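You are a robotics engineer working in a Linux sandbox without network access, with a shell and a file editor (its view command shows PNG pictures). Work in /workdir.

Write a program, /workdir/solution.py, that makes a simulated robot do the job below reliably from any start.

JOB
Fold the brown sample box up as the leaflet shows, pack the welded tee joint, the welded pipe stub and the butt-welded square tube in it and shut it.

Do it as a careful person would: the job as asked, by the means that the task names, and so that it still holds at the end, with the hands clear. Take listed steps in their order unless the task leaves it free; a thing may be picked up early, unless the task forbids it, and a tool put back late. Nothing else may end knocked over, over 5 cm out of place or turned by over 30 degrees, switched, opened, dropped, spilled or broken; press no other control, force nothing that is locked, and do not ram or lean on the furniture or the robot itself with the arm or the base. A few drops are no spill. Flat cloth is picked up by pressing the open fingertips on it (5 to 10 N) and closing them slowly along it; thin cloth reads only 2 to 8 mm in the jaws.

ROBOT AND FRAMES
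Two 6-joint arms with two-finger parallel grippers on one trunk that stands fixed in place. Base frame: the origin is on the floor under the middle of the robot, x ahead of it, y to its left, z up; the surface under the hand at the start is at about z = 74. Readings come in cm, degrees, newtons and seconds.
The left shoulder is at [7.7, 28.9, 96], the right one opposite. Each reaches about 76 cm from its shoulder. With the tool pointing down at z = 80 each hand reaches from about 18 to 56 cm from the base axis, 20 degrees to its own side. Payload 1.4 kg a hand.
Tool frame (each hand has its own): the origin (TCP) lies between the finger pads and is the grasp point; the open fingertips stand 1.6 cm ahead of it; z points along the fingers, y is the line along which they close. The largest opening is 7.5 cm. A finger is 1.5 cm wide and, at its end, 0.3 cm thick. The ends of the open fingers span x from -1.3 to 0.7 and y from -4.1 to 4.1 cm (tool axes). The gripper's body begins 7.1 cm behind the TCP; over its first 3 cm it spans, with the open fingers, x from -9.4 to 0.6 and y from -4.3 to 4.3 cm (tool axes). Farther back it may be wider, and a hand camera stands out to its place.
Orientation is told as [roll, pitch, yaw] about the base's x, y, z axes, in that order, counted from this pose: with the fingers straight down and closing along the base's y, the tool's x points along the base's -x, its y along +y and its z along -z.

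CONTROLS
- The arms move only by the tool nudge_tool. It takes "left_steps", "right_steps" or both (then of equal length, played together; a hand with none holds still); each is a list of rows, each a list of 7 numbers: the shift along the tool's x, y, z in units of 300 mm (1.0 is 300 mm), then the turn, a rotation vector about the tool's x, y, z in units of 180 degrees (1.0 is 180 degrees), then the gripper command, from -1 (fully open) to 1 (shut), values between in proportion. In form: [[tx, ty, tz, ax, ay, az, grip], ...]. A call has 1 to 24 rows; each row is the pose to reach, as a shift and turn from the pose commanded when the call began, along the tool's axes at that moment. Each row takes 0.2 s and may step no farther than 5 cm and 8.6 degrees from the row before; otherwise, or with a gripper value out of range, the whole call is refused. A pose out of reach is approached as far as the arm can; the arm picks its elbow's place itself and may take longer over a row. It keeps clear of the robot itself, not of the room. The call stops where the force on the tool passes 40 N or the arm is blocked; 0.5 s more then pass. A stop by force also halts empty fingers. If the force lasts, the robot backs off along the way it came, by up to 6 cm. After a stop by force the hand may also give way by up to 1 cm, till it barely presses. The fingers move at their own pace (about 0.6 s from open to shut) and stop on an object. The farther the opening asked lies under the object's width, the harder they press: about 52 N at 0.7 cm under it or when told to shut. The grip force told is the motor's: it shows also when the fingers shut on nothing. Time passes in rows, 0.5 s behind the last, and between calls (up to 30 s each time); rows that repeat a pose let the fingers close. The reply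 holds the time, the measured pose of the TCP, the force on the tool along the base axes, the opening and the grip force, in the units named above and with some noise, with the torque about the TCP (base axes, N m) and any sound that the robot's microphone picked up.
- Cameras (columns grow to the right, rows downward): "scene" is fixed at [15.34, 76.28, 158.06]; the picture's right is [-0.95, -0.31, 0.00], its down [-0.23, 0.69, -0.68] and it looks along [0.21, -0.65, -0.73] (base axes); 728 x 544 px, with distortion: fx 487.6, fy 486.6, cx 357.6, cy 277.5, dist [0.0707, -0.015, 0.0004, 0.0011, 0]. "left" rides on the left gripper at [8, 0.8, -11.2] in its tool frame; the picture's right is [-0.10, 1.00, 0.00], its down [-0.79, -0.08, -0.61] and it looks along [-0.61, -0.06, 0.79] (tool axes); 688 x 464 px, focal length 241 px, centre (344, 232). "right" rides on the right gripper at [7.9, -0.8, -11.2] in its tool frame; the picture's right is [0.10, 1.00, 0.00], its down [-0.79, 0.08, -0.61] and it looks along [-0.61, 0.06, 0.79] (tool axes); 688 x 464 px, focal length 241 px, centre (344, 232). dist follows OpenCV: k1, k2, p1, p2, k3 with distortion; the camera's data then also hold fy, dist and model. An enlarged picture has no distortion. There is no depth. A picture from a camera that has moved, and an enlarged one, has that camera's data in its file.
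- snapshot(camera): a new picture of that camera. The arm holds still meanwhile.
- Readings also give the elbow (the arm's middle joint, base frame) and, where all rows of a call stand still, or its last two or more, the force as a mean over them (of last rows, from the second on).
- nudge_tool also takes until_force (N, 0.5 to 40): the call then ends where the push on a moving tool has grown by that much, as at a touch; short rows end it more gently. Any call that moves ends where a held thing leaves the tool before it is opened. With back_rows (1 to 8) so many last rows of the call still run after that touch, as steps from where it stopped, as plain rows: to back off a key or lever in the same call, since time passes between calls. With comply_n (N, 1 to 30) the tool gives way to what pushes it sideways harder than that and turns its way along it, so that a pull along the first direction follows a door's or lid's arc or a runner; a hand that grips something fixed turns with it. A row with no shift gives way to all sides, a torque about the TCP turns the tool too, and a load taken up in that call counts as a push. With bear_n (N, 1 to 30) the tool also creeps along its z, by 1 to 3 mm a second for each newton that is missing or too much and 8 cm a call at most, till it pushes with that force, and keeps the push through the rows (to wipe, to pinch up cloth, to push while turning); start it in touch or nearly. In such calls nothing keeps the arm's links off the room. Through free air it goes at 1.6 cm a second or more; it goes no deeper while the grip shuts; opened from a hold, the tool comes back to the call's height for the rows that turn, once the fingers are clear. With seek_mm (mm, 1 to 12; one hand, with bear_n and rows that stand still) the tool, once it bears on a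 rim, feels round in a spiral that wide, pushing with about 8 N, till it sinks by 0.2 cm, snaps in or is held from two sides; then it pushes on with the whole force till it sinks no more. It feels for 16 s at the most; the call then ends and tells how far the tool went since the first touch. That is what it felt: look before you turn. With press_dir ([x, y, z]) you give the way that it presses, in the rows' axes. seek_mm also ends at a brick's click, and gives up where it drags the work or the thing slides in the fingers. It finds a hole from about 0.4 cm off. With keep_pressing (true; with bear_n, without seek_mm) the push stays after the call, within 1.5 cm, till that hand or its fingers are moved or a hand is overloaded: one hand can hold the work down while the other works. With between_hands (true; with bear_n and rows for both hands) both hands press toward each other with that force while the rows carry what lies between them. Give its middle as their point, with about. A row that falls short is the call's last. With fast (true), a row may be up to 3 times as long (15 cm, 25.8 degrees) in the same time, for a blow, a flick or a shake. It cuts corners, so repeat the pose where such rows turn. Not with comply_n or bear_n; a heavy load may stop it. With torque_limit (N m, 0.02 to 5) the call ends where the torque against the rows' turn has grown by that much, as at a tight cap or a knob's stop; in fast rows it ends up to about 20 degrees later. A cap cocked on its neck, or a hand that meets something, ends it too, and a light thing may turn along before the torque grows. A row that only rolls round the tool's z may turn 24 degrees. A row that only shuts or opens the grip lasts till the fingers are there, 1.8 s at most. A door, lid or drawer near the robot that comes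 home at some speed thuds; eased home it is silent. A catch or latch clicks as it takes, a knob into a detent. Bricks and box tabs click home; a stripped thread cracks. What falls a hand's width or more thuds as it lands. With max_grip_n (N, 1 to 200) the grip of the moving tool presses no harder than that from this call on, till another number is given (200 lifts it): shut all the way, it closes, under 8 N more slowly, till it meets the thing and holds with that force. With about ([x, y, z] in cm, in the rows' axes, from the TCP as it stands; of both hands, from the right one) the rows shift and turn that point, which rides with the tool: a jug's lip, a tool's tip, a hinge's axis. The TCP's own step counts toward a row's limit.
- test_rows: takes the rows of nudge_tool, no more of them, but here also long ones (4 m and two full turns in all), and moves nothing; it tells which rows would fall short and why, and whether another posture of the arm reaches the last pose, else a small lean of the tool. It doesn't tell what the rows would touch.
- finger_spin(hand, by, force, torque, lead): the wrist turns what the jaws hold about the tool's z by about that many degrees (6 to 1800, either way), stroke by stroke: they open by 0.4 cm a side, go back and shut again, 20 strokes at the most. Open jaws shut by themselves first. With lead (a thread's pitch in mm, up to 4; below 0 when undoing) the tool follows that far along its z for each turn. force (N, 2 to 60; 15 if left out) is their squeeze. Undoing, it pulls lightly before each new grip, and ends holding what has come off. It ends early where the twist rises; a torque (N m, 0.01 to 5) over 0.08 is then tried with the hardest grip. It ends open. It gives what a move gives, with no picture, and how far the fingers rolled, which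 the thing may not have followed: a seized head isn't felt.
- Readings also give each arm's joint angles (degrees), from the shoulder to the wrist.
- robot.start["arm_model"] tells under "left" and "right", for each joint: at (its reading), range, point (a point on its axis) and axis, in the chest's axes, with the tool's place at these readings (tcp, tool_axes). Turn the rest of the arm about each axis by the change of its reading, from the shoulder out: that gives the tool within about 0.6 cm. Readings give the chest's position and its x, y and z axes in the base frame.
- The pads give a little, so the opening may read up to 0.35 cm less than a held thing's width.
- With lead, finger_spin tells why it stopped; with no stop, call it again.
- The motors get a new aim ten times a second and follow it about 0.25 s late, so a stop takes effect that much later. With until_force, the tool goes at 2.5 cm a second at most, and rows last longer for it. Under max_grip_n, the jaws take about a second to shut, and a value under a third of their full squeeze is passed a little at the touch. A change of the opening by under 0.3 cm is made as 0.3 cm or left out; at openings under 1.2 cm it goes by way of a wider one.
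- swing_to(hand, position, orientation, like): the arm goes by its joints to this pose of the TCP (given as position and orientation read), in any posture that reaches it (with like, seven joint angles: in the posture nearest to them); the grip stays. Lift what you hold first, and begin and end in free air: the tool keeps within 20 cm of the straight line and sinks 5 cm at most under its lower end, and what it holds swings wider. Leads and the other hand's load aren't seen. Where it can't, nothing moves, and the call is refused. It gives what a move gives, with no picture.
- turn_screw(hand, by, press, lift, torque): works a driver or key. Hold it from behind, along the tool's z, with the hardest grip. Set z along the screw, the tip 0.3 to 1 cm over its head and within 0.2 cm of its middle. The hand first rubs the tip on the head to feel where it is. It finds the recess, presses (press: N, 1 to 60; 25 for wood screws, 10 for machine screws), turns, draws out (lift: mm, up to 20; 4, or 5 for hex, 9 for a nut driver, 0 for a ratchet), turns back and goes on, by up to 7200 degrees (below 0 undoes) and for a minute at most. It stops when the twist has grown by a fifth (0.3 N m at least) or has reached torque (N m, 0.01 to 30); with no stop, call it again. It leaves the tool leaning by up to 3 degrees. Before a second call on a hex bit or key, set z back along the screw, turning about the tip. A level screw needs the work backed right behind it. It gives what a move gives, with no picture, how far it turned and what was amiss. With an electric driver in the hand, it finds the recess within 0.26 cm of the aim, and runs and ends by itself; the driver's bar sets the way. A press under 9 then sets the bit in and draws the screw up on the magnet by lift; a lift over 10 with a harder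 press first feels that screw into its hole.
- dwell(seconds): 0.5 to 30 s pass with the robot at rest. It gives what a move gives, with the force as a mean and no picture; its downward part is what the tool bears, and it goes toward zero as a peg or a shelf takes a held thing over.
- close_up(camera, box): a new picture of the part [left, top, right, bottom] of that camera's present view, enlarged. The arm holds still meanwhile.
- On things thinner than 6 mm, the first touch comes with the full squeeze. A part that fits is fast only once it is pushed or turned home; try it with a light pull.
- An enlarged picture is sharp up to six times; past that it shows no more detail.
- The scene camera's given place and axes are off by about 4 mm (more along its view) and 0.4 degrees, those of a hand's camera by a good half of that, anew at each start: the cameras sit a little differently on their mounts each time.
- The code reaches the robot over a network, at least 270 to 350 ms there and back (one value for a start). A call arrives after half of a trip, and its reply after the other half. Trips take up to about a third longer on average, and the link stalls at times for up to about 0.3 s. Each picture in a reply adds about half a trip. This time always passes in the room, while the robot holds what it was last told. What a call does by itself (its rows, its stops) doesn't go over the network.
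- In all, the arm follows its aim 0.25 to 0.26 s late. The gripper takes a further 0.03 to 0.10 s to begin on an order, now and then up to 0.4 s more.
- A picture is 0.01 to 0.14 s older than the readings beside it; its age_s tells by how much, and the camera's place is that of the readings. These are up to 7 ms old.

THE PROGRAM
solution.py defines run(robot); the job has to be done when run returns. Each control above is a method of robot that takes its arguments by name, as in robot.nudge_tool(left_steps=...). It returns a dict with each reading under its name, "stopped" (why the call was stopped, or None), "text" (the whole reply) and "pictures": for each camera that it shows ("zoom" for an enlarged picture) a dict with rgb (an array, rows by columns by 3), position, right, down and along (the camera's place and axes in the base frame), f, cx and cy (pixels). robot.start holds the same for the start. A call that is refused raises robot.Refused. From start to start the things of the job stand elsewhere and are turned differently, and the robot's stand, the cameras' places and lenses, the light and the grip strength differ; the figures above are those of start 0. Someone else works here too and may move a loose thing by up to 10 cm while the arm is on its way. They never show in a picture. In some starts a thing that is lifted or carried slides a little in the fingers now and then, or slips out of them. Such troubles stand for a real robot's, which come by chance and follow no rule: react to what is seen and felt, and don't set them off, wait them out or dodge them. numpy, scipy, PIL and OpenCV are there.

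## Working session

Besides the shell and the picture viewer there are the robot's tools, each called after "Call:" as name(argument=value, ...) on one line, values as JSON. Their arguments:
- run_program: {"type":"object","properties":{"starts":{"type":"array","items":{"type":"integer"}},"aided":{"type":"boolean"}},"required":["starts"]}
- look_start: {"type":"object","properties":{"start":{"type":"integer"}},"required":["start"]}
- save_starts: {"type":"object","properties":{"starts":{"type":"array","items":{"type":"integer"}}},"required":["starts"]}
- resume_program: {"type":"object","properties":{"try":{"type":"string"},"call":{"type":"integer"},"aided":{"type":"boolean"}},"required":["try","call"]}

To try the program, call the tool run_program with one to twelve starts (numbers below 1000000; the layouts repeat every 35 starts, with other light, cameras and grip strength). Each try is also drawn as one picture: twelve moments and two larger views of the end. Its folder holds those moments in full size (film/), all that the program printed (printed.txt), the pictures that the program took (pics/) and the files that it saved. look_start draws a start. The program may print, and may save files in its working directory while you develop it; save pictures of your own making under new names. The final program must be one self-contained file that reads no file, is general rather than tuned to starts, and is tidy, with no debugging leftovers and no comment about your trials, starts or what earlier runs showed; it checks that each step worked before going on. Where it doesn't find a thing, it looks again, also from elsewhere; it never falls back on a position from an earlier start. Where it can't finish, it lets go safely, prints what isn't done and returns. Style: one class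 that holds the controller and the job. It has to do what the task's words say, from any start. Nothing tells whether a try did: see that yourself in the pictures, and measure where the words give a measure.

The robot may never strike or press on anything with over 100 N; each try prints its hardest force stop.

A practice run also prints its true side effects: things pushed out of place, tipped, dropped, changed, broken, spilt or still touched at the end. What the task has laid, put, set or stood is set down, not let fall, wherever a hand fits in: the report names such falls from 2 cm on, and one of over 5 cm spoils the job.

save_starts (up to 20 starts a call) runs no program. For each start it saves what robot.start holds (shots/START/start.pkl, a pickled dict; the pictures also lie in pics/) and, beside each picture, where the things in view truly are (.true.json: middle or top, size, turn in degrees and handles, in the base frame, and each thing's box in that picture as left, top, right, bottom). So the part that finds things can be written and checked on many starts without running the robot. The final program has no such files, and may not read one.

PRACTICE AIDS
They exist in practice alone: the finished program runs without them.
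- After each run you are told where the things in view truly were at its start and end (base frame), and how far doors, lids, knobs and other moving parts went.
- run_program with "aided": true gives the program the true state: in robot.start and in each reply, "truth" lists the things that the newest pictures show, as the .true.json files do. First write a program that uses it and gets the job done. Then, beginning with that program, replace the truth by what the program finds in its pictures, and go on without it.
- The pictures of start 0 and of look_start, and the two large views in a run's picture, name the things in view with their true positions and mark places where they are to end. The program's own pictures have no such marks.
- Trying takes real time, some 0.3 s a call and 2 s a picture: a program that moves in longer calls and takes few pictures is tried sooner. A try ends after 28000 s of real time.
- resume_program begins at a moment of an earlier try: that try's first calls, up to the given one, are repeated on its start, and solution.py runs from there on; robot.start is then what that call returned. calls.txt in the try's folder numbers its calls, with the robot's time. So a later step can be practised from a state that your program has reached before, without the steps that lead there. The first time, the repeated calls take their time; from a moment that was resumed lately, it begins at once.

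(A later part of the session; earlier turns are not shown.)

```bash
cd /workdir; ls -R runs/003_start4; cut -c1-700 runs/003_start4/printed.txt; cat runs/003_start4/calls.txt
```

```text
runs/003_start4:
calls.txt
cu.pkl
film
film.png
pics
printed.txt
solution.py

runs/003_start4/film:
00_0s.png
01_0s.png
02_6s.png
03_6s.png
04_6s.png
05_6s.png
06_6s.png
07_6s.png
08_6s.png
09_6s.png
10_7s.png
11_7s.png

runs/003_start4/pics:
000_left.json
000_left.png
000_right.json
000_right.png
000_scene.json
000_scene.png
001_zoom.json
001_zoom.png
002_zoom.json
002_zoom.png
003_zoom.json
003_zoom.png
004_zoom.json
004_zoom.png
005_zoom.json
005_zoom.png
010_scene.json
010_scene.png
011_zoom.json
011_zoom.png
['Refused', 'start']
leaf {'position': array([ 23.44, -23.75, 177.27]), 'right': array([ 0.6086, -0.7935,  0.    ]), 'down': array([-0.7534, -0.5778, -0.314 ]), 'along': array([ 0.2492,  0.1911, -0.9494]), 'f': 1455.3, 'cx': 383.9, 'cy': 719.8, 'age_s': 0.069} (543, 728, 3)
l1 {'position': array([ 23.44, -23.75, 177.27]), 'right': array([ 0.6086, -0.7935,  0.    ]), 'down': array([-0.7534, -0.5778, -0.314 ]), 'along': array([ 0.2492,  0.1911, -0.9494]), 'f': 3392.7, 'cx': 744.3, 'cy': 1680.5, 'age_s': 0.062} (543, 728, 3)
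l2 {'position': array([ 23.44, -23.75, 177.27]), 'right': array([ 0.6086, -0.7935,  0.    ]), 'down': array([-0.7534, -0.5778, -0.314 ]), 'along': array([ 0.2492,  0.1911, -0.9494]), 'f': 3385.8, 'cx': 167.9, 'cy': 1559.1, 'age_s': 0.074} (543, 728, 3)
l3 {'position': array([ 23.44, -23.75, 177.27]), 'right': array([ 0.6086, -0.7935,  0.    ]), 'down': array([-0.7534, -0.5778, -0.314 ]), 'along': array([ 0.2492,  0.1911, -0.9494]), 'f': 3378.9, 'cx': 774.2, 'cy': 1317.5, 'age_s': 0.067} (543, 728, 3)
l4 {'position': array([ 23.44, -23.75, 177.27]), 'right': array([ 0.6086, -0.7935,  0.    ]), 'down': array([-0.7534, -0.5778, -0.314 ]), 'along': array([ 0.2492,  0.1911, -0.9494]), 'f': 3369.8, 'cx': 228.4, 'cy': 1135.5, 'age_s': 0.1} (543, 728, 3)
t: 3.9
left_position: [32.37, 7.98, 98.3]
left_orientation: [1.0, 0.2, -0.8]
left_force: [0.2, 0.9, -0.1]
left_mean force: [-0.48, 1.14, -0.42]
left_torque: [0.01, 0.02, 0.02]
left_gripper_width: 0.0
left_gripper_force: 44.2
left_joint angles: [36.0, 24.8, 0.0, 73.6, 82.3, 90.7, 35.2]
left_elbow: [16.6, 22.3, 120.0]
right_position: [35.59, -27.44, 95.23]
right_orientation: [0.2, 0.6, -0.1]
right_force: [1.1, 0.6, -1.1]
right_mean force: [-0.01, -0.06, 0.16]
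right_torque: [-0.01, -0.01, -0.03]
right_gripper_width: 7.5
right_gripper_force: 0.0
right_joint angles: [4.2, 15.8, 0.0, 93.0, 71.8, 89.8, 4.3]
right_elbow: [15.2, -29.31, 121.4]
left joints allow a turn about the tool's z of: [160.0, -80.0]
chest position: [-0.01, 0.0, 95.98]
chest axes: [[1.0, 0.0, 0.0], [0.0, 1.0, 0.0], [0.0, 0.0, 1.0]]
dict_keys(['stopped', 'text', 't', 'left_position', 'left_orientation', 'left_force', 'left_mean force', 'left_torque', 'left_gripper_width', 'left_gripper_force', 'left_joint angles', 'left_elbow', 'right_position', 'right_orientation', 'right_force', 'right_mean force', 'right_torque', 'right_gripper_width', 'right_gripper_force', 'right_joint angles', 'right_elbow', "left joints allow a turn about the tool's z of", 'chest position', 'chest axes', 'truth', 'pictures']) dict_keys([])
[{'name': 'brown sample box', 'centre': [39.6, 5.4, 74.1], 'size': [20.3, 17.3, 0.3], 'yaw': -14.0, 'tilt': 0, 'foot_top_z': [74.0, 74.3]}, {'name': 'welded tee joint', 'centre': [52.7, -20.7, 75.3], 'size': [7.0, 4.4, 2.7], 'yaw': -139.0, 'tilt': 0, 'foot_top_z': [74.0, 76.7]}, {'name': 'brown sample box inside', 'top': [39.6, 5.6, 74.3], 'size': [17.6, 13.6], 'yaw': -14.0}, {'name': 'welded pipe stub', 'centre': [39.6, -27.1, 75.3], 'size': [4.6, 4.6, 2.7], 'yaw': 174.0, 'tilt': 0, 'foot_top_z': [74.0, 76.7]}, {'name': 'butt-welded square tube', 'centre': [56.2, -36.1, 75.2], 'size': [8.0, 2.5, 2.5], 'yaw': -174.0, 'tilt': 0, 'foot_top_z': [74.0, 76.5]}, {'name': 'brown sample box left sid
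{'stopped': None, 'text': 'left hand would fall short: row 1 (row 1: joint 4 at its end (1 is at the shoulder); short by 10.6 cm and 38.0 degrees; no clear posture reaches the last pose from here; it does with the tool turned by [0.0, -30.0, -1.0] degrees about the base axes)', 'left hand would fall short': 'row 1 (row 1: joint 4 at its end (1 is at the shoulder); short by 10.6 cm and 38.0 degrees; no clear posture reaches the last pose from here; it does with the tool turned by [0.0, -30.0, -1.0] degrees about the base axes)', 'truth': [{'name': 'brown sample box', 'centre': [39.6, 5.4, 74.1], 'size': [20.3, 17.3, 0.3], 'yaw': -14.0, 'tilt': 0, 'foot_top_z': [74.0, 74.3]}, {'name': 'welded 
t: 6.0
left_position: [30.24, 45.27, 99.89]
left_orientation: [0.7, -0.3, 0.3]
left_force: [-4.4, -1.9, -1.7]
left_torque: [-0.02, -0.08, 0.08]
left_gripper_width: 0.0
left_gripper_force: 43.9
left_joint angles: [-27.8, 11.1, 0.0, 88.1, 80.2, 90.5, -27.5]
left_elbow: [12.19, 33.28, 121.89]
right_position: [35.59, -27.42, 95.23]
right_orientation: [0.2, 0.6, 0.0]
right_force: [0.2, 0.1, -0.1]
right_torque: [-0.02, -0.02, 0.04]
right_gripper_width: 7.5
right_gripper_force: 0.0
right_joint angles: [4.2, 15.8, 0.0, 93.0, 71.8, 89.8, 4.3]
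right_elbow: [15.2, -29.31, 121.4]
chest position: [-0.02, 0.01, 95.98]
chest axes: [[1.0, 0.0001, 0.0], [-0.0001, 1.0, 0.0], [0.0, 0.0, 1.0]]
taken
[{'name': 'brown sample box', 'centre': [39.6, 5.4, 74.1], 'size': [20.3, 17.3, 0.3], 'yaw': -14.0, 'tilt': 0, 'foot_top_z': [74.0, 74.3]}, {'name': 'welded tee joint', 'centre': [52.7, -20.7, 75.3], 'size': [7.0, 4.4, 2.7], 'yaw': -139.0, 'tilt': 0, 'foot_top_z': [74.0, 76.7]}, {'name': 'brown sample box inside', 'top': [39.6, 5.6, 74.3], 'size': [17.6, 13.6], 'yaw': -14.0}, {'name': 'welded pipe stub', 'centre': [39.6, -27.1, 75.3], 'size': [4.6, 4.6, 2.7], 'yaw': 174.0, 'tilt': 0, 'foot_top_z': [74.0, 76.7]}, {'name': 'butt-welded square tube', 'centre': [56.2, -36.1, 75.2], 'size': [8.0, 2.5, 2.5], 'yaw': -174.0, 'tilt': 0, 'foot_top_z': [74.0, 76.5]}, {'name': 'brown sample box inner wa
blank {'position': array([ 23.44, -23.75, 177.27]), 'right': array([ 0.6086, -0.7935,  0.    ]), 'down': array([-0.7534, -0.5778, -0.314 ]), 'along': array([ 0.2492,  0.1911, -0.9494]), 'f': 1116.4, 'cx': 557.6, 'cy': 296.3, 'age_s': 0.049} (543, 728, 3)
1 0.2 s close_up
2 0.7 s close_up
3 1.2 s close_up
4 1.6 s close_up
5 2.1 s close_up
6 3.9 s nudge_tool
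7 4.2 s test_rows
8 6.0 s swing_to
9 6.3 s snapshot
10 6.8 s close_up
```

View /workdir/runs/003_start4/pics/001_zoom.png

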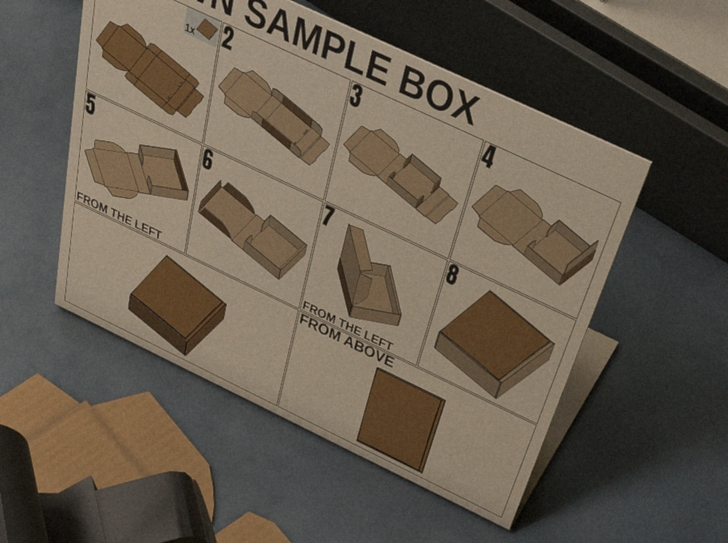

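```bash
cd /workdir/runs/003_start4/pics; python3 -c "
import cv2,numpy as np
I=[cv2.imread(f'00{i}_zoom.png') for i in (2,3,4,5)]
cv2.imwrite('/tmp/a.png',np.vstack([np.hstack(I[:2]),np.hstack(I[2:])]))"
```

```text
(no output)
```

View /tmp/a.png

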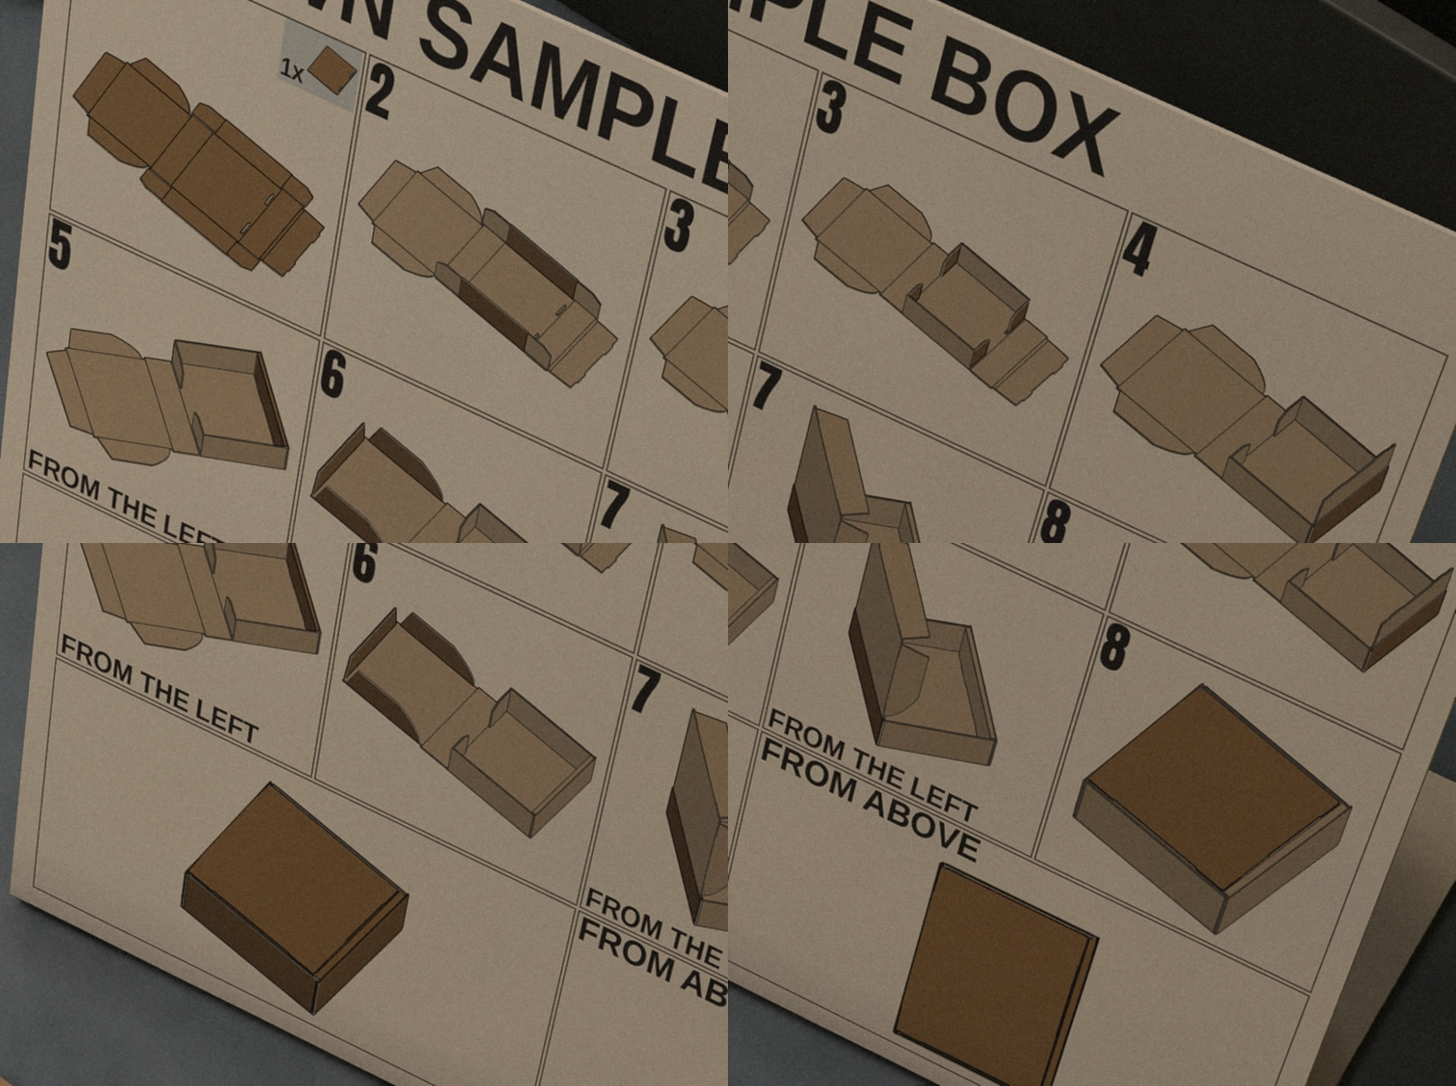

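View /workdir/runs/003_start4/film.png

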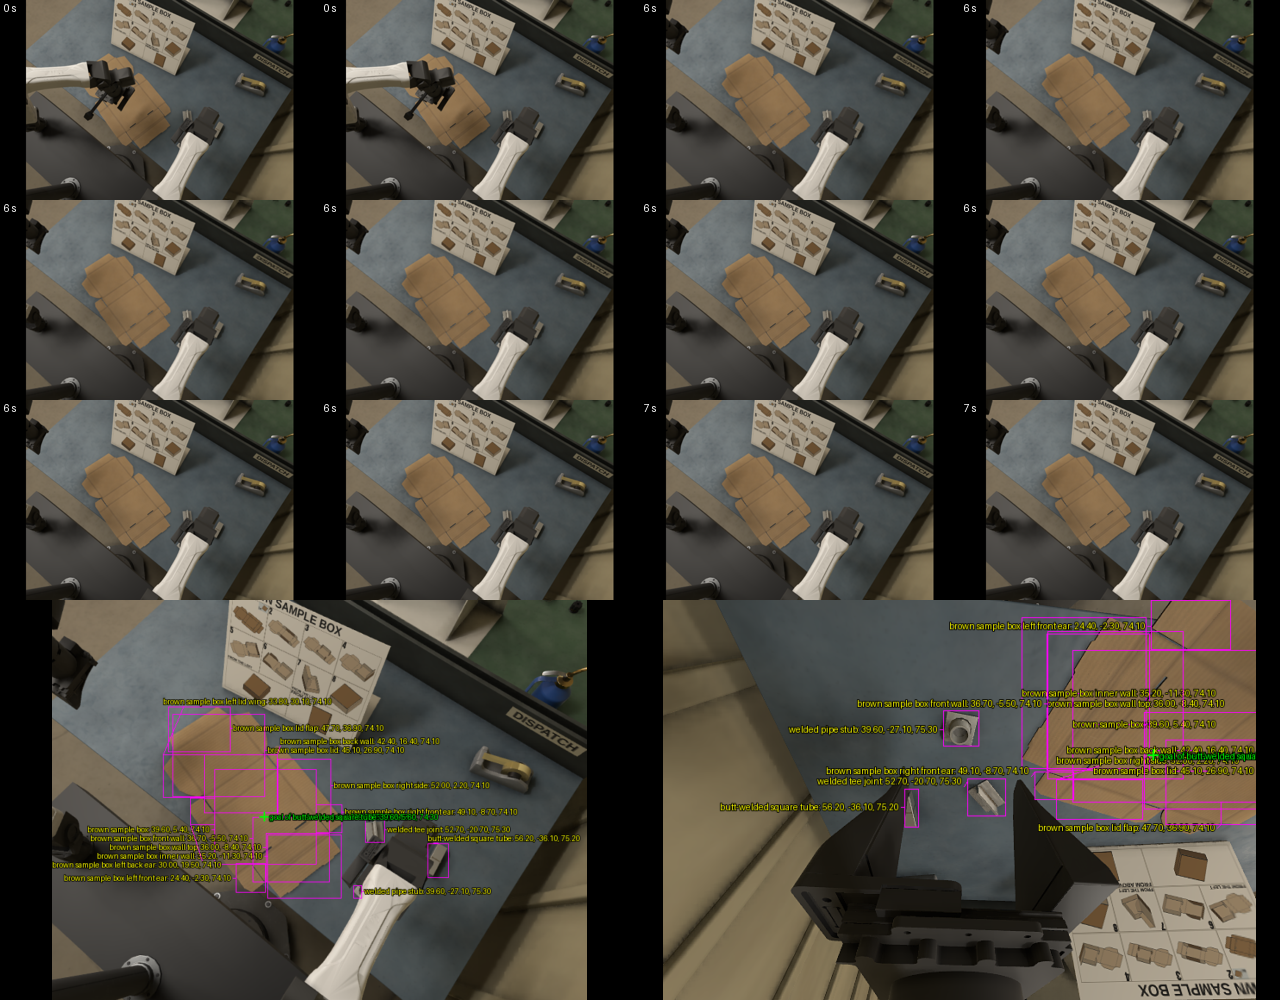

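```bash
cd /workdir; mkdir -p dev; cat > dev/geom.py <<'E'
import json,pickle,numpy as np,cv2,collections
D=collections.defaultdict(list)
poses={}
for s in range(35):
    T={}
    for c in ['scene','left','right']:
        for t in json.load(open(f'shots/{s}/pics/000_{c}.true.json'))['things']: T[t['name']]=t
    b=T['brown sample box']; c=np.array(b['centre'][:2]); a=np.radians(b['yaw'])
    # refine with procrustes to the mean later
    R=np.array([[np.cos(a),np.sin(a)],[-np.sin(a),np.cos(a)]])
    P={}
    for n,t in T.items():
        if n.startswith('brown'):
            for k in ('centre','pivot','top'):
                if k in t: P[(n[17:],k)]=np.array(t[k][:2])
            if 'handles' in t: P[(n[17:],'handle')]=np.array(t['handles'][0][:2])
    poses[s]=[c,a,P]
for it in range(4):
    D=collections.defaultdict(list)
    for s,(c,a,P) in poses.items():
        R=np.array([[np.cos(a),np.sin(a)],[-np.sin(a),np.cos(a)]])
        for k,p in P.items(): D[k].append(R@(p-c))
    M={k:np.mean(v,0) for k,v in D.items()}
    for s,(c,a,P) in poses.items():
        A=np.array([M[k] for k in P]);B=np.array(list(P.values()))
        A0=A-A.mean(0);B0=B-B.mean(0)
        a=np.arctan2((A0[:,0]*B0[:,1]-A0[:,1]*B0[:,0]).sum(),(A0*B0).sum())
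        R=np.array([[np.cos(a),-np.sin(a)],[np.sin(a),np.cos(a)]])
        poses[s][0]=B.mean(0)-R@A.mean(0);poses[s][1]=a
for k in sorted(M): print(k,M[k].round(2),len(D[k]))
pickle.dump({s:(p[0],p[1]) for s,p in poses.items()},open('dev/poses.pkl','wb'))
E
python3 dev/geom.py
cat > dev/cam.py <<'E'
import numpy as np, cv2
def project(pic,P):
    P=np.asarray(P,float); d=P-np.asarray(pic['position'])
    z=d@pic['along']; x=d@pic['right']/z; y=d@pic['down']/z
    if 'dist' in pic:
        k1,k2,p1,p2,k3=pic['dist']; r2=x*x+y*y; g=1+k1*r2+k2*r2*r2+k3*r2**3
        x,y=x*g+2*p1*x*y+p2*(r2+2*x*x), y*g+p1*(r2+2*y*y)+2*p2*x*y
    return np.stack([pic['f']*x+pic['cx'],pic.get('fy',pic['f'])*y+pic['cy']],-1)
def rect(pic,c,a,ur,vr,k,z=74.3):
    U,V=np.meshgrid(np.arange(ur[0],ur[1],1/k),np.arange(vr[1],vr[0],-1/k))
    X=c[0]+np.cos(a)*U-np.sin(a)*V; Y=c[1]+np.sin(a)*U+np.cos(a)*V
    p=project(pic,np.stack([X,Y,0*X+z],-1)).astype(np.float32)-0.5
    return cv2.remap(pic['rgb'],p[...,0],p[...,1],cv2.INTER_CUBIC)
E
python3 -c "
import sys; sys.path.insert(0,'dev')
from cam import *; import pickle
P=pickle.load(open('dev/poses.pkl','rb'))
cu=pickle.load(open('runs/003_start4/cu.pkl','rb'))
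im=rect(cu['blank'],*P[4],(-18,18),(-23,37),20)
cv2.imwrite('/tmp/a.png',im[:,:,::-1])
ims=[]
for s in range(35):
    st=pickle.load(open(f'shots/{s}/start.pkl','rb'))
    im=rect(st['pictures']['scene'],*P[s],(-45,55),(-65,50),2.6).copy()
    c,a=P[s]
    R=np.array([[np.cos(a),np.sin(a)],[-np.sin(a),np.cos(a)]])
    for sh in ([6,30],[6,-30]):
        u,v=R@(np.array(sh)-c); cv2.circle(im,(int((u+45)*2.6),int((50-v)*2.6)),4,(255,0,0),-1)
    cv2.putText(im,str(s),(100,30),0,1,(255,0,0),2)
    ims.append(im)
cv2.imwrite('/tmp/b.png',np.vstack([np.hstack(ims[i*7:i*7+7]) for i in range(5)])[:,:,::-1])
"
```

```text
('', 'centre') [ 0. -0.] 35
('back wall', 'centre') [-1.000e-02  1.134e+01] 35
('back wall', 'pivot') [-0.01  8.66] 35
('front wall', 'centre') [-1.000e-02 -1.132e+01] 35
('front wall', 'pivot') [-0.01 -8.65] 35
('inner wall', 'centre') [ -0.   -17.25] 32
('inner wall', 'handle') [-1.000e-02 -1.906e+01] 32
('inner wall', 'pivot') [-1.000e-02 -1.464e+01] 32
('inside', 'top') [-0.01  0.18] 35
('left back ear', 'centre') [-12.81  11.27] 35
('left back ear', 'handle') [-11.74  13.53] 35
('left back ear', 'pivot') [-12.87   8.33] 35
('left front ear', 'centre') [-12.8  -11.24] 33
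('left front ear', 'handle') [-11.76 -13.52] 33
('left front ear', 'pivot') [-12.89  -8.31] 33
('left lid wing', 'centre') [-11.77  22.48] 26
('left lid wing', 'handle') [-13.4   23.72] 26
('left lid wing', 'pivot') [-9.7  22.15] 26
('left side', 'centre') [-1.282e+01  1.000e-02] 34
('left side', 'pivot') [-1.016e+01  1.000e-02] 34
('lid', 'centre') [-0.   22.13] 30
('lid', 'pivot') [-1.000e-02  1.396e+01] 30
('lid flap', 'centre') [2.000e-02 3.249e+01] 5
('lid flap', 'handle') [2.000e-02 3.398e+01] 5
('lid flap', 'pivot') [-0.   30.28] 5
('right back ear', 'centre') [12.8  11.27] 28
('right back ear', 'handle') [12.36 13.52] 28
('right back ear', 'pivot') [12.87  8.33] 28
('right front ear', 'centre') [ 12.79 -11.25] 21
('right front ear', 'handle') [ 12.36 -13.51] 21
('right front ear', 'pivot') [12.86 -8.31] 21
('right lid wing', 'centre') [11.75 22.46] 4
('right lid wing', 'handle') [13.39 23.71] 4
('right lid wing', 'pivot') [ 9.73 22.14] 4
('right side', 'centre') [12.82 -0.  ] 32
('right side', 'pivot') [1.014e+01 1.000e-02] 32
('wall top', 'centre') [-1.000e-02 -1.431e+01] 35
('wall top', 'pivot') [ -0.02 -13.96] 35
```

View /tmp/a.png

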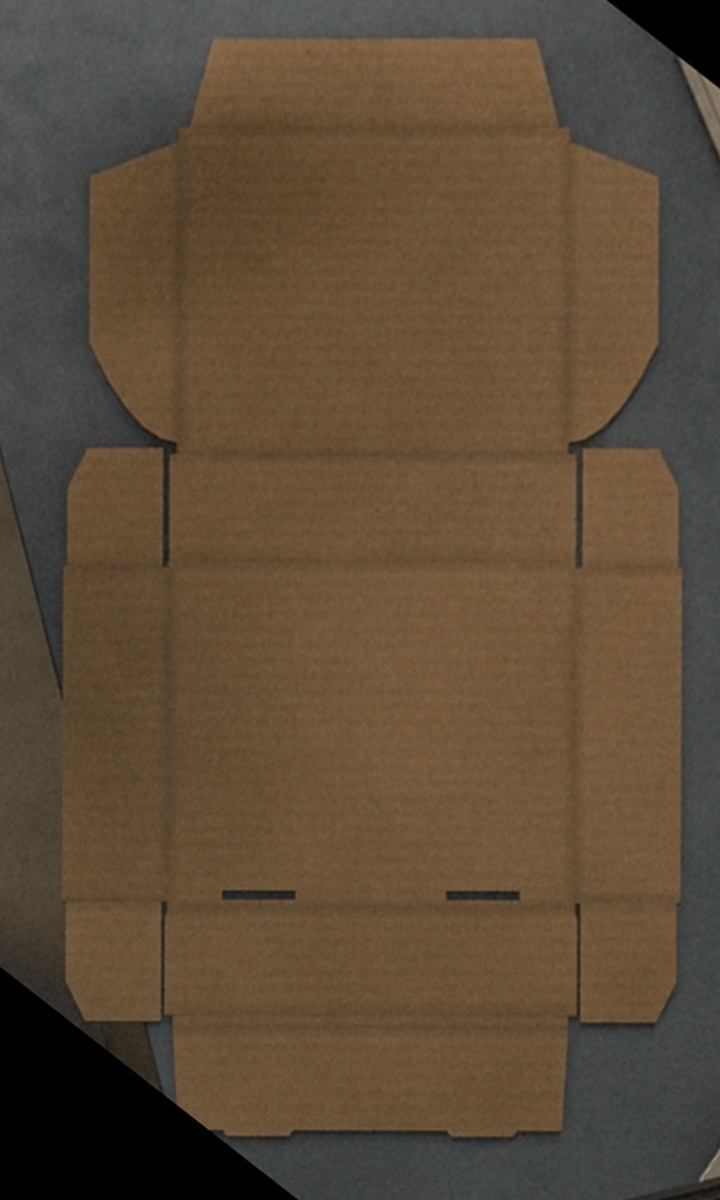

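View /tmp/b.png

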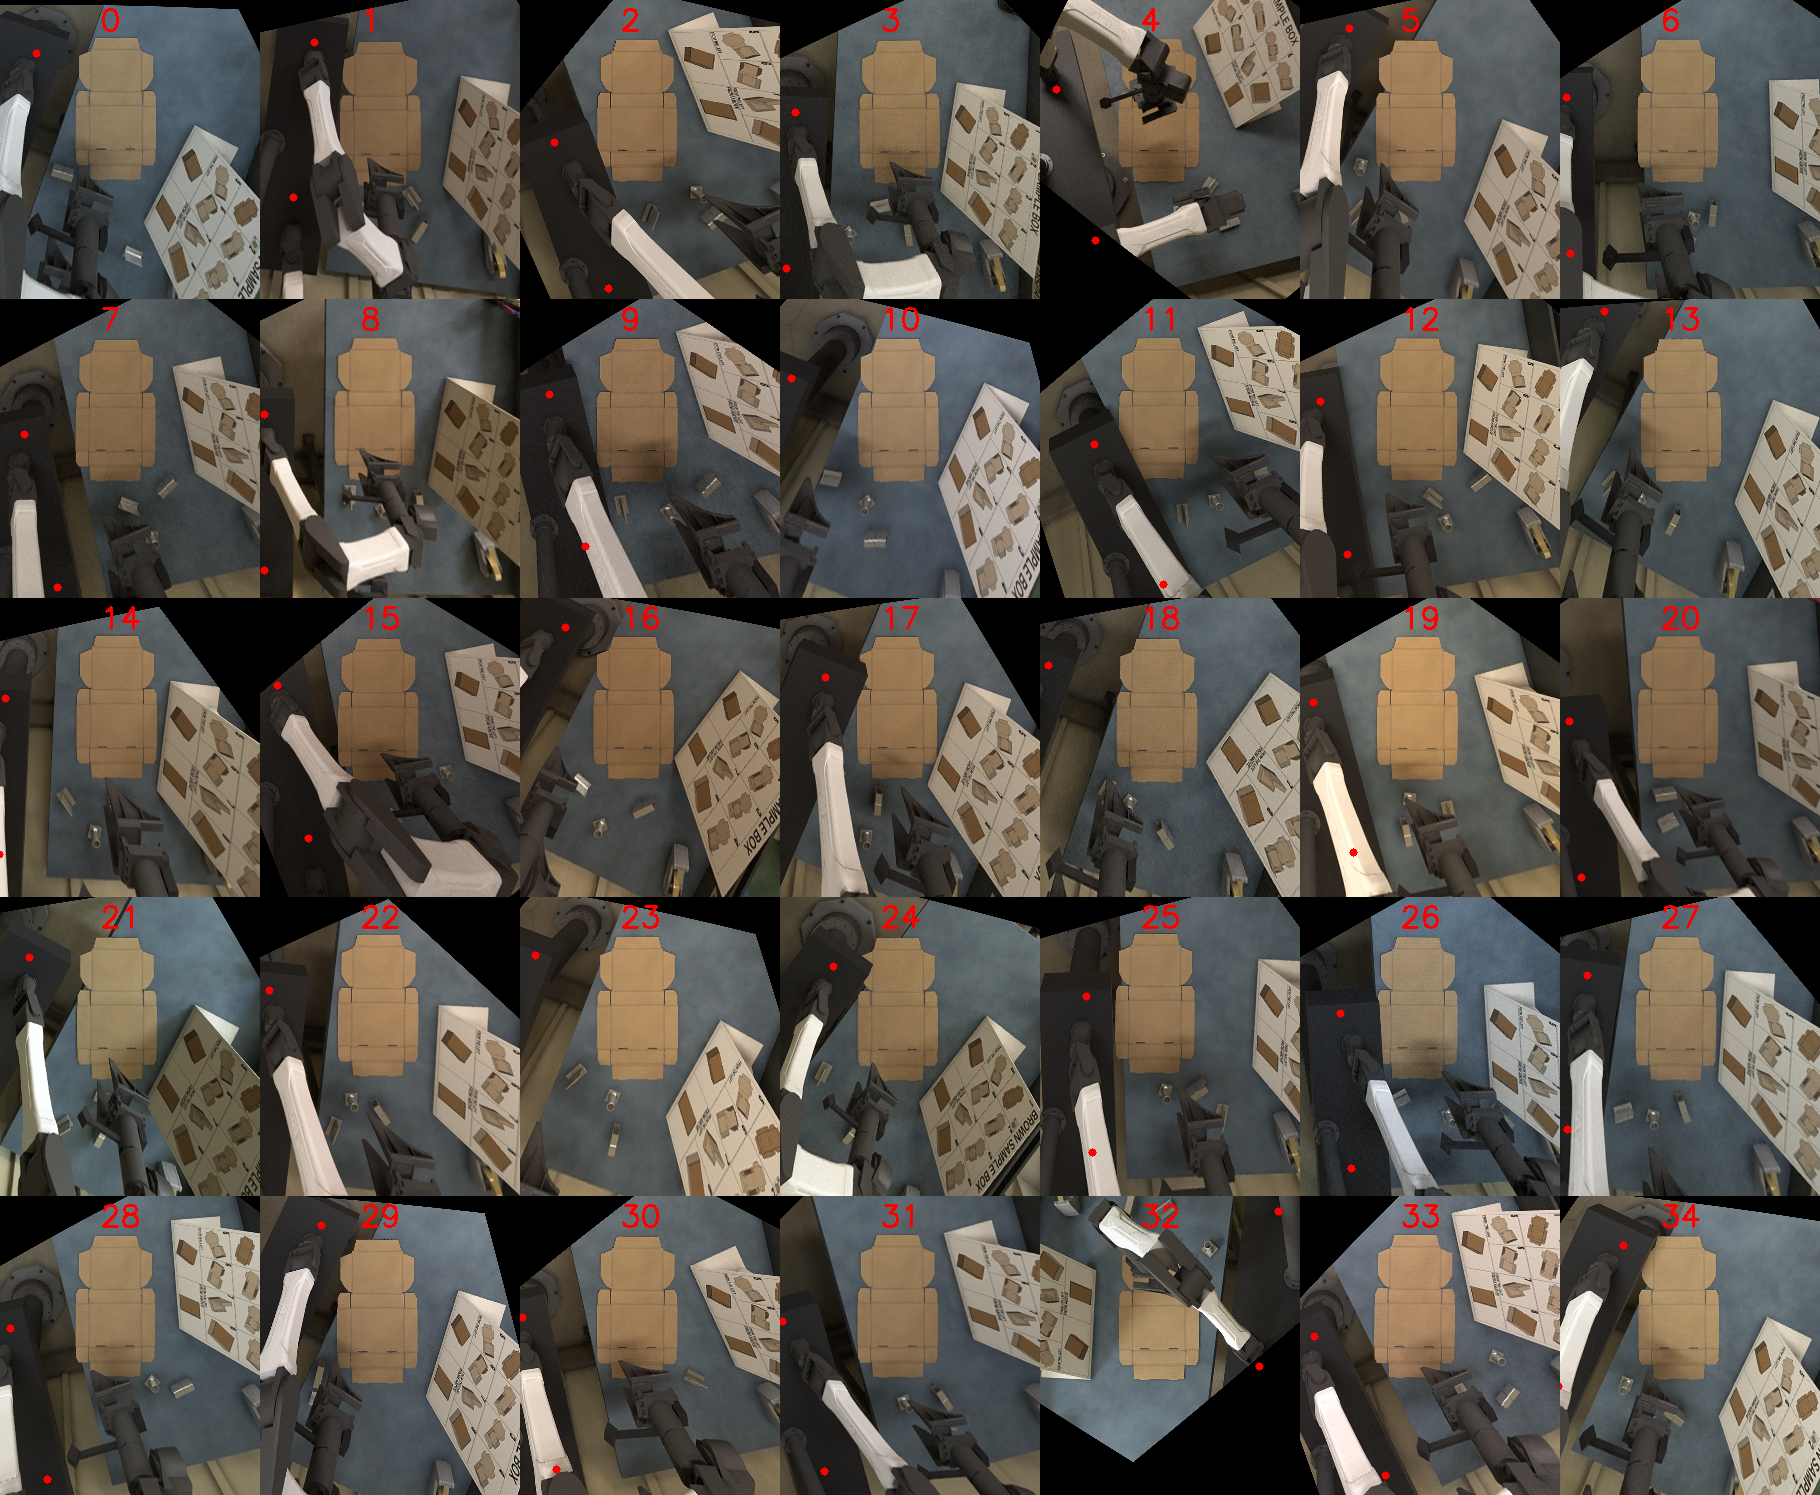

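```bash
cd /workdir
cat > dev/kin.py <<'E'
import numpy as np
from scipy.spatial.transform import Rotation as Rot
R0=np.diag([-1.,1.,-1.])
def rpy2R(o): return Rot.from_euler('xyz',o,degrees=True).as_matrix()@R0
def R2rpy(R): return Rot.from_matrix(R@R0).as_euler('xyz',degrees=True)
def rot(axis,deg):
    a=np.asarray(axis,float); return Rot.from_rotvec(a/np.linalg.norm(a)*np.radians(deg)).as_matrix()
def fk_model(m,q):
    R=np.eye(3);t=np.zeros(3)
    for i in range(7):
        if i==2: continue
        Q=rot(m['axis'][i],q[i]-m['at'][i]); p=np.array(m['point'][i])
        t=t+R@(p-Q@p); R=R@Q
    return R@np.array(m['tcp'])+t+[0,0,96], R@np.array(m['tool_axes']).T
if __name__=='__main__':
    import pickle
    for s in (0,1,2):
      st=pickle.load(open(f'shots/{s}/start.pkl','rb'))
      for h in ('left','right'):
        m=st['arm_model'][h]
        q=[0,0,0,90,90,90,0]
        R=np.eye(3);t=np.zeros(3)
        print(h)
        for i in range(7):
            if i==2: continue
            p=np.array(m['point'][i])
            if s==0: print(i,(R@p+t).round(2),(R@np.array(m['axis'][i])).round(3))
            Q=rot(m['axis'][i],q[i]-m['at'][i]); t=t+R@(p-Q@p); R=R@Q
        p,R=fk_model(m,q); print(p.round(2),R2rpy(R).round(2))
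E
python3 dev/kin.py
```

```text
left
0 [ 6.   30.   -4.09] [ 0.  0. -1.]
1 [ 7.99 30.    0.  ] [0. 1. 0.]
3 [ 8.  30.  26.4] [0. 1. 0.]
4 [32.5 30.  32.4] [ 0.  1. -0.]
5 [36.45 29.99 25.  ] [ 1. -0. -0.]
6 [32.5  30.   21.47] [ 0. -0.  1.]
[ 28.09  30.   104.37] [ 0.  0. -0.]
right
0 [  6.   -30.    -4.09] [0. 0. 1.]
1 [  8. -30.   0.] [0. 1. 0.]
3 [  8.  -30.   26.4] [ 0.  1. -0.]
4 [ 32.5  -30.    32.41] [ 0.  1. -0.]
5 [ 36.45 -30.    25.  ] [-1.  0.  0.]
6 [ 32.49 -30.    21.48] [-0.  0. -1.]
[ 28.1  -30.   104.37] [0. 0. 0.]
left
[ 28.11  30.   104.37] [ 0.   -0.01  0.01]
right
[ 28.1  -30.   104.37] [-0.    0.   -0.01]
left
[ 28.09  30.   104.37] [-0.   -0.    0.01]
right
[ 28.1  -30.   104.37] [ 0.    0.01 -0.  ]
```

```bash
cd /workdir; cat > dev/lib.py <<'E'
import numpy as np, pickle, cv2
from scipy.spatial.transform import Rotation as Rot
np.set_printoptions(precision=2,suppress=True,linewidth=200)
R0=np.diag([-1.,1.,-1.])
A=np.array
def rpy2R(o): return Rot.from_euler('xyz',o,degrees=True).as_matrix()@R0
def R2rpy(R): return Rot.from_matrix(R@R0).as_euler('xyz',degrees=True)
def rot(axis,deg):
    a=np.asarray(axis,float); return Rot.from_rotvec(a/np.linalg.norm(a)*np.radians(deg)).as_matrix()
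def Rz(d): return rot([0,0,1],d)
def Ry(d): return rot([0,1,0],d)
def Rx(d): return rot([1,0,0],d)
def rv(R): return Rot.from_matrix(R).as_rotvec(degrees=True)
def unit(v): v=A(v,float); return v/np.linalg.norm(v)
def frame(z,x):
    z=unit(z); x=A(x,float); x=unit(x-(x@z)*z); return np.stack([x,np.cross(z,x),z],1)
LIM=A([[-148,173],[-88,118],[2,175],[-88,88],[2,178],[-118,118]],float)
FORE=np.hypot(24.5,6); BEND=np.degrees(np.arctan2(6,24.5))
def ik(hand,p,R):
    s=1 if hand=='left' else -1
    W=A(p)-4.4*R[:,0]-16.63*R[:,2]-[6,30*s,96]
    az=np.degrees(np.arctan2(W[1],W[0])); r=np.hypot(W[0],W[1])-2
    T=Rz(-az)@R; z=T[:,2]
    pitch=np.degrees(np.arctan2(z[0],-z[2]))   # 0 down, + outward
    side=np.degrees(np.arcsin(np.clip(z[1],-1,1)))
    a=r-7.4*np.sin(np.radians(pitch)); b=W[2]+7.4*np.cos(np.radians(pitch))
    d=np.hypot(a,b); c=(d*d-26.4**2-FORE**2)/(2*26.4*FORE)
    e=np.degrees(np.arccos(np.clip(c,-1,1)))
    q2=np.degrees(np.arctan2(a,b)-np.arctan2(FORE*np.sin(np.radians(e)),26.4+FORE*np.cos(np.radians(e))))
    q3=e+BEND; q4=180-pitch-q2-q3
    M=(Ry(-pitch)@Rx(side)).T@T@R0
    roll=np.degrees(np.arctan2(M[1,0],M[0,0]))
    q=A([-s*az,q2,q3,q4,90+s*side,s*roll])
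    return q,26.4+FORE-d
def margin(hand,p,R):
    q,slack=ik(hand,p,R)
    return min((q-LIM[:,0]).min(),(LIM[:,1]-q).min(),slack*8)
def project(pic,P):
    P=np.asarray(P,float); d=P-np.asarray(pic['position'])
    z=d@pic['along']; x=d@pic['right']/z; y=d@pic['down']/z
    if 'dist' in pic:
        k1,k2,p1,p2,k3=pic['dist']; r2=x*x+y*y; g=1+k1*r2+k2*r2*r2+k3*r2**3
        x,y=x*g+2*p1*x*y+p2*(r2+2*x*x), y*g+p1*(r2+2*y*y)+2*p2*x*y
    return np.stack([pic['f']*x+pic['cx'],pic.get('fy',pic['f'])*y+pic['cy']],-1)
HANDS=('left','right')
class Bot:
    def __init__(s,robot):
        s.robot=robot; s.last=robot.start; s.cmd={}; s.grip={}; s.T={}; s.n=0; s.log=[]
        s.take(robot.start)
        for h in HANDS:
            s.cmd[h]=s.read(h); s.grip[h]=s.last[h+'_gripper_width']
    def take(s,r):
        if 'left_position' in r: s.last=r
        for t in r.get('truth') or []: s.T[t['name'].replace('brown sample box ','')]=t
        if r.get('stopped'): print('STOPPED',r['stopped'])
        for k in r:
            if 'sound' in k or 'heard' in k: print('SOUND',k,r[k])
        return r
    def call(s,name,**k):
        s.n+=1; return s.take(getattr(s.robot,name)(**k))
    def read(s,h): return A(s.last[h+'_position']),rpy2R(s.last[h+'_orientation'])
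    def swing(s,h,p,R):
        s.call('swing_to',hand=h,position=[float(x) for x in p],orientation=[float(x) for x in R2rpy(R)]); s.cmd[h]=(A(p,float),R)
    def rows(s,h,way,step,turn):
        out=[]; p0,Ra=s.cmd[h]; g0=s.grip[h]
        for w in way:
            p=A(w[0],float) if w[0] is not None else p0; R=w[1] if len(w)>1 and w[1] is not None else Ra; g=w[2] if len(w)>2 else g0
            v=rv(Ra.T@R); n=max(1,int(np.ceil(max(np.linalg.norm(p-p0)/step,np.linalg.norm(v)/turn)-1e-6)))
            for i in range(1,n+1):
                out.append((p0+(p-p0)*i/n,Ra@Rot.from_rotvec(v*i/n,degrees=True).as_matrix(),g0+(g-g0)*i/n))
            p0,Ra,g0=p,R,g
        return out
    def go(s,left=None,right=None,step=3.,turn=8.,hold=0,**k):
        P={h:s.rows(h,w,step,turn) for h,w in (('left',left),('right',right)) if w}
        n=max(len(v) for v in P.values())+hold
        for h in P: P[h]+= [P[h][-1]]*(n-len(P[h]))
        for i in range(0,n,24):
            kw={}
            for h in P:
                p0,Ra=s.cmd[h]
                kw[h+'_steps']=[[*map(float,Ra.T@(p-p0)/30),*map(float,rv(Ra.T@R)/180),float(np.clip(1-g/3.75,-1,1))] for p,R,g in P[h][i:i+24]]
                p,R,g=P[h][i:i+24][-1]; s.cmd[h]=(p,R); s.grip[h]=g
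            r=s.call('nudge_tool',**kw,**k)
            if r['stopped']: break
        return r
    def err(s,h):
        p,R=s.read(h); return p-s.cmd[h][0],rv(R@s.cmd[h][1].T)
    def st(s,tag,h):
        print(f'[{s.n}]',tag,h[0],'read',A(s.last[h+'_position']),'err',*s.err(h),'F',A(s.last[h+'_force']),'w',s.last[h+'_gripper_width'])
    def snap(s,c): return s.call('snapshot',camera=c)['pictures'][c]
    def zoom(s,p,half,c='scene'):
        pic=s.scene
        x,y=project(pic,p); w=half*pic['f']/np.linalg.norm(A(p)-pic['position'])
        return s.call('close_up',camera=c,box=[int(max(0,x-w*1.34)),int(max(0,y-w)),int(min(728,x+w*1.34)),int(min(544,y+w))])['pictures']['zoom']
    def box(s):
        b=s.T['brown sample box']; return A([*b['centre'][:2],74.]),Rz(b['yaw'])
    def angles(s,*names):
        b=s.T['brown sample box']
        return ' '.join(f"{n}={t['now']:.0f}" for n,t in s.T.items() if 'now' in t and (abs(t['now'])>=1 or n in names))+f" | box {b['centre']} yaw {b['yaw']} tilt {b['tilt']}"
    def save(s,fn='state.pkl'): pickle.dump((s.cmd,s.grip),open(fn,'wb'))
E
python3 - <<'E'
import sys; sys.path.insert(0,'/workdir/dev')
from lib import *; from kin import fk_model
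st=pickle.load(open('/workdir/shots/0/start.pkl','rb'))
rng=np.random.default_rng(0)
for h in HANDS:
  for i in range(3):
    q=A([20,30,0,80,20,90,0])+rng.uniform(-40,40,7)
    p,R=fk_model(st['arm_model'][h],q); print(h,np.delete(q,2),ik(h,p,R))
E
cat > solution.py <<'E'
import sys; sys.path.insert(0,'/workdir/dev')
from lib import *
def run(robot):
    b=Bot(robot); b.scene=robot.start['pictures']['scene']; out=[]
    c=A(b.scene['position'])
    b.swing('right',[30,-40,100],R0)
    p=A([42,28,100.]); d=unit(p-c); print(d)
    for nm,R in (('y',frame(np.cross(d,[0,-1,0.])*1 if 0 else unit(A([1,0,-0.3])-d*(d@A([1,0,-0.3]))),np.cross(d,A([1,0,-0.3]))*-1)),):
        pass
    z=unit(A([1,0.2,-0.3])-d*(d@A([1,0.2,-0.3])))
    for nm,x in (('a',-d),('b',np.cross(d,z)),('c',-np.cross(d,z)),('d',unit(-d+np.cross(d,z)))):
        R=frame(z,x); print(nm,ik('left',p,R))
        if margin('left',p,R)<1: continue
        b.swing('left',p,R); b.go(left=[(None,None,7.5)],hold=3); b.st(nm,'left')
        out.append((nm,b.zoom(p-6*z,10),b.read('left')))
        b.go(left=[(None,None,0)],hold=3)
        out.append((nm,b.zoom(p-6*z,10),b.read('left')))
    b.snap('left')
    pickle.dump(out,open('g.pkl','wb'))
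E
```

```text
left [ 30.96  11.58  41.32  45.06 123.02   8.53] (array([ 30.97,  11.59,  41.31,  45.07, 123.02,   8.53]), np.float64(1.4837559755549847))
left [ 38.36  33.49 105.27 -19.78 118.59 -37.31] (array([ 38.36,  33.5 , 105.27, -19.8 , 118.59, -37.31]), np.float64(15.595829917212491))
left [ 38.37   4.05  83.32   3.98  83.81 -37.73] (array([ 38.38,   4.06,  83.32,   3.97,  83.82, -37.73]), np.float64(9.215944732839738))
right [-10.06  43.65  89.23  10.69 129.78  38.47] (array([-10.07,  43.65,  89.23,  10.7 , 129.77,  38.45]), np.float64(10.790026105476436))
right [ 34.84  42.04  71.11  -9.19 107.72   2.03] (array([ 34.84,  42.05,  71.08,  -9.17, 107.71,   2.02]), np.float64(6.3204548496150466))
right [  4.82  28.87 114.72   8.62  95.72 -14.25] (array([  4.81,  28.88, 114.71,   8.63,  95.72, -14.26]), np.float64(18.756827919294636))
```

```bash
cd /workdir; cat > solution.py <<'E'
import sys; sys.path.insert(0,'/workdir/dev')
from lib import *
def run(robot):
    b=Bot(robot); b.scene=robot.start['pictures']['scene']; out=[]
    c=A(b.scene['position'])
    b.swing('right',[30,-45,100],R0)
    p=A([58,8,118.]); d=unit(p-c); print(d)
    z=unit(A([1,-0.3,0.3])-d*(d@A([1,-0.3,0.3])))
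    for nm,x in (('a',-d),('b',np.cross(d,z)),('c',-np.cross(d,z)),('e',d),('d',unit(-d+np.cross(d,z))),('f',unit(d+np.cross(d,z)))):
        R=frame(z,x); print(nm,ik('left',p,R))
        if margin('left',p,R)<1: continue
        b.swing('left',p,R); b.go(left=[(None,None,7.5)],hold=3); b.st(nm,'left')
        out.append((nm,b.zoom(p-6*z,10),b.read('left')))
        b.go(left=[(None,None,0)],hold=3)
        out.append((nm,b.zoom(p-6*z,10),b.read('left')))
    b.snap('left')
    pickle.dump(out,open('g.pkl','wb'))
E
```

```text
(no output)
```

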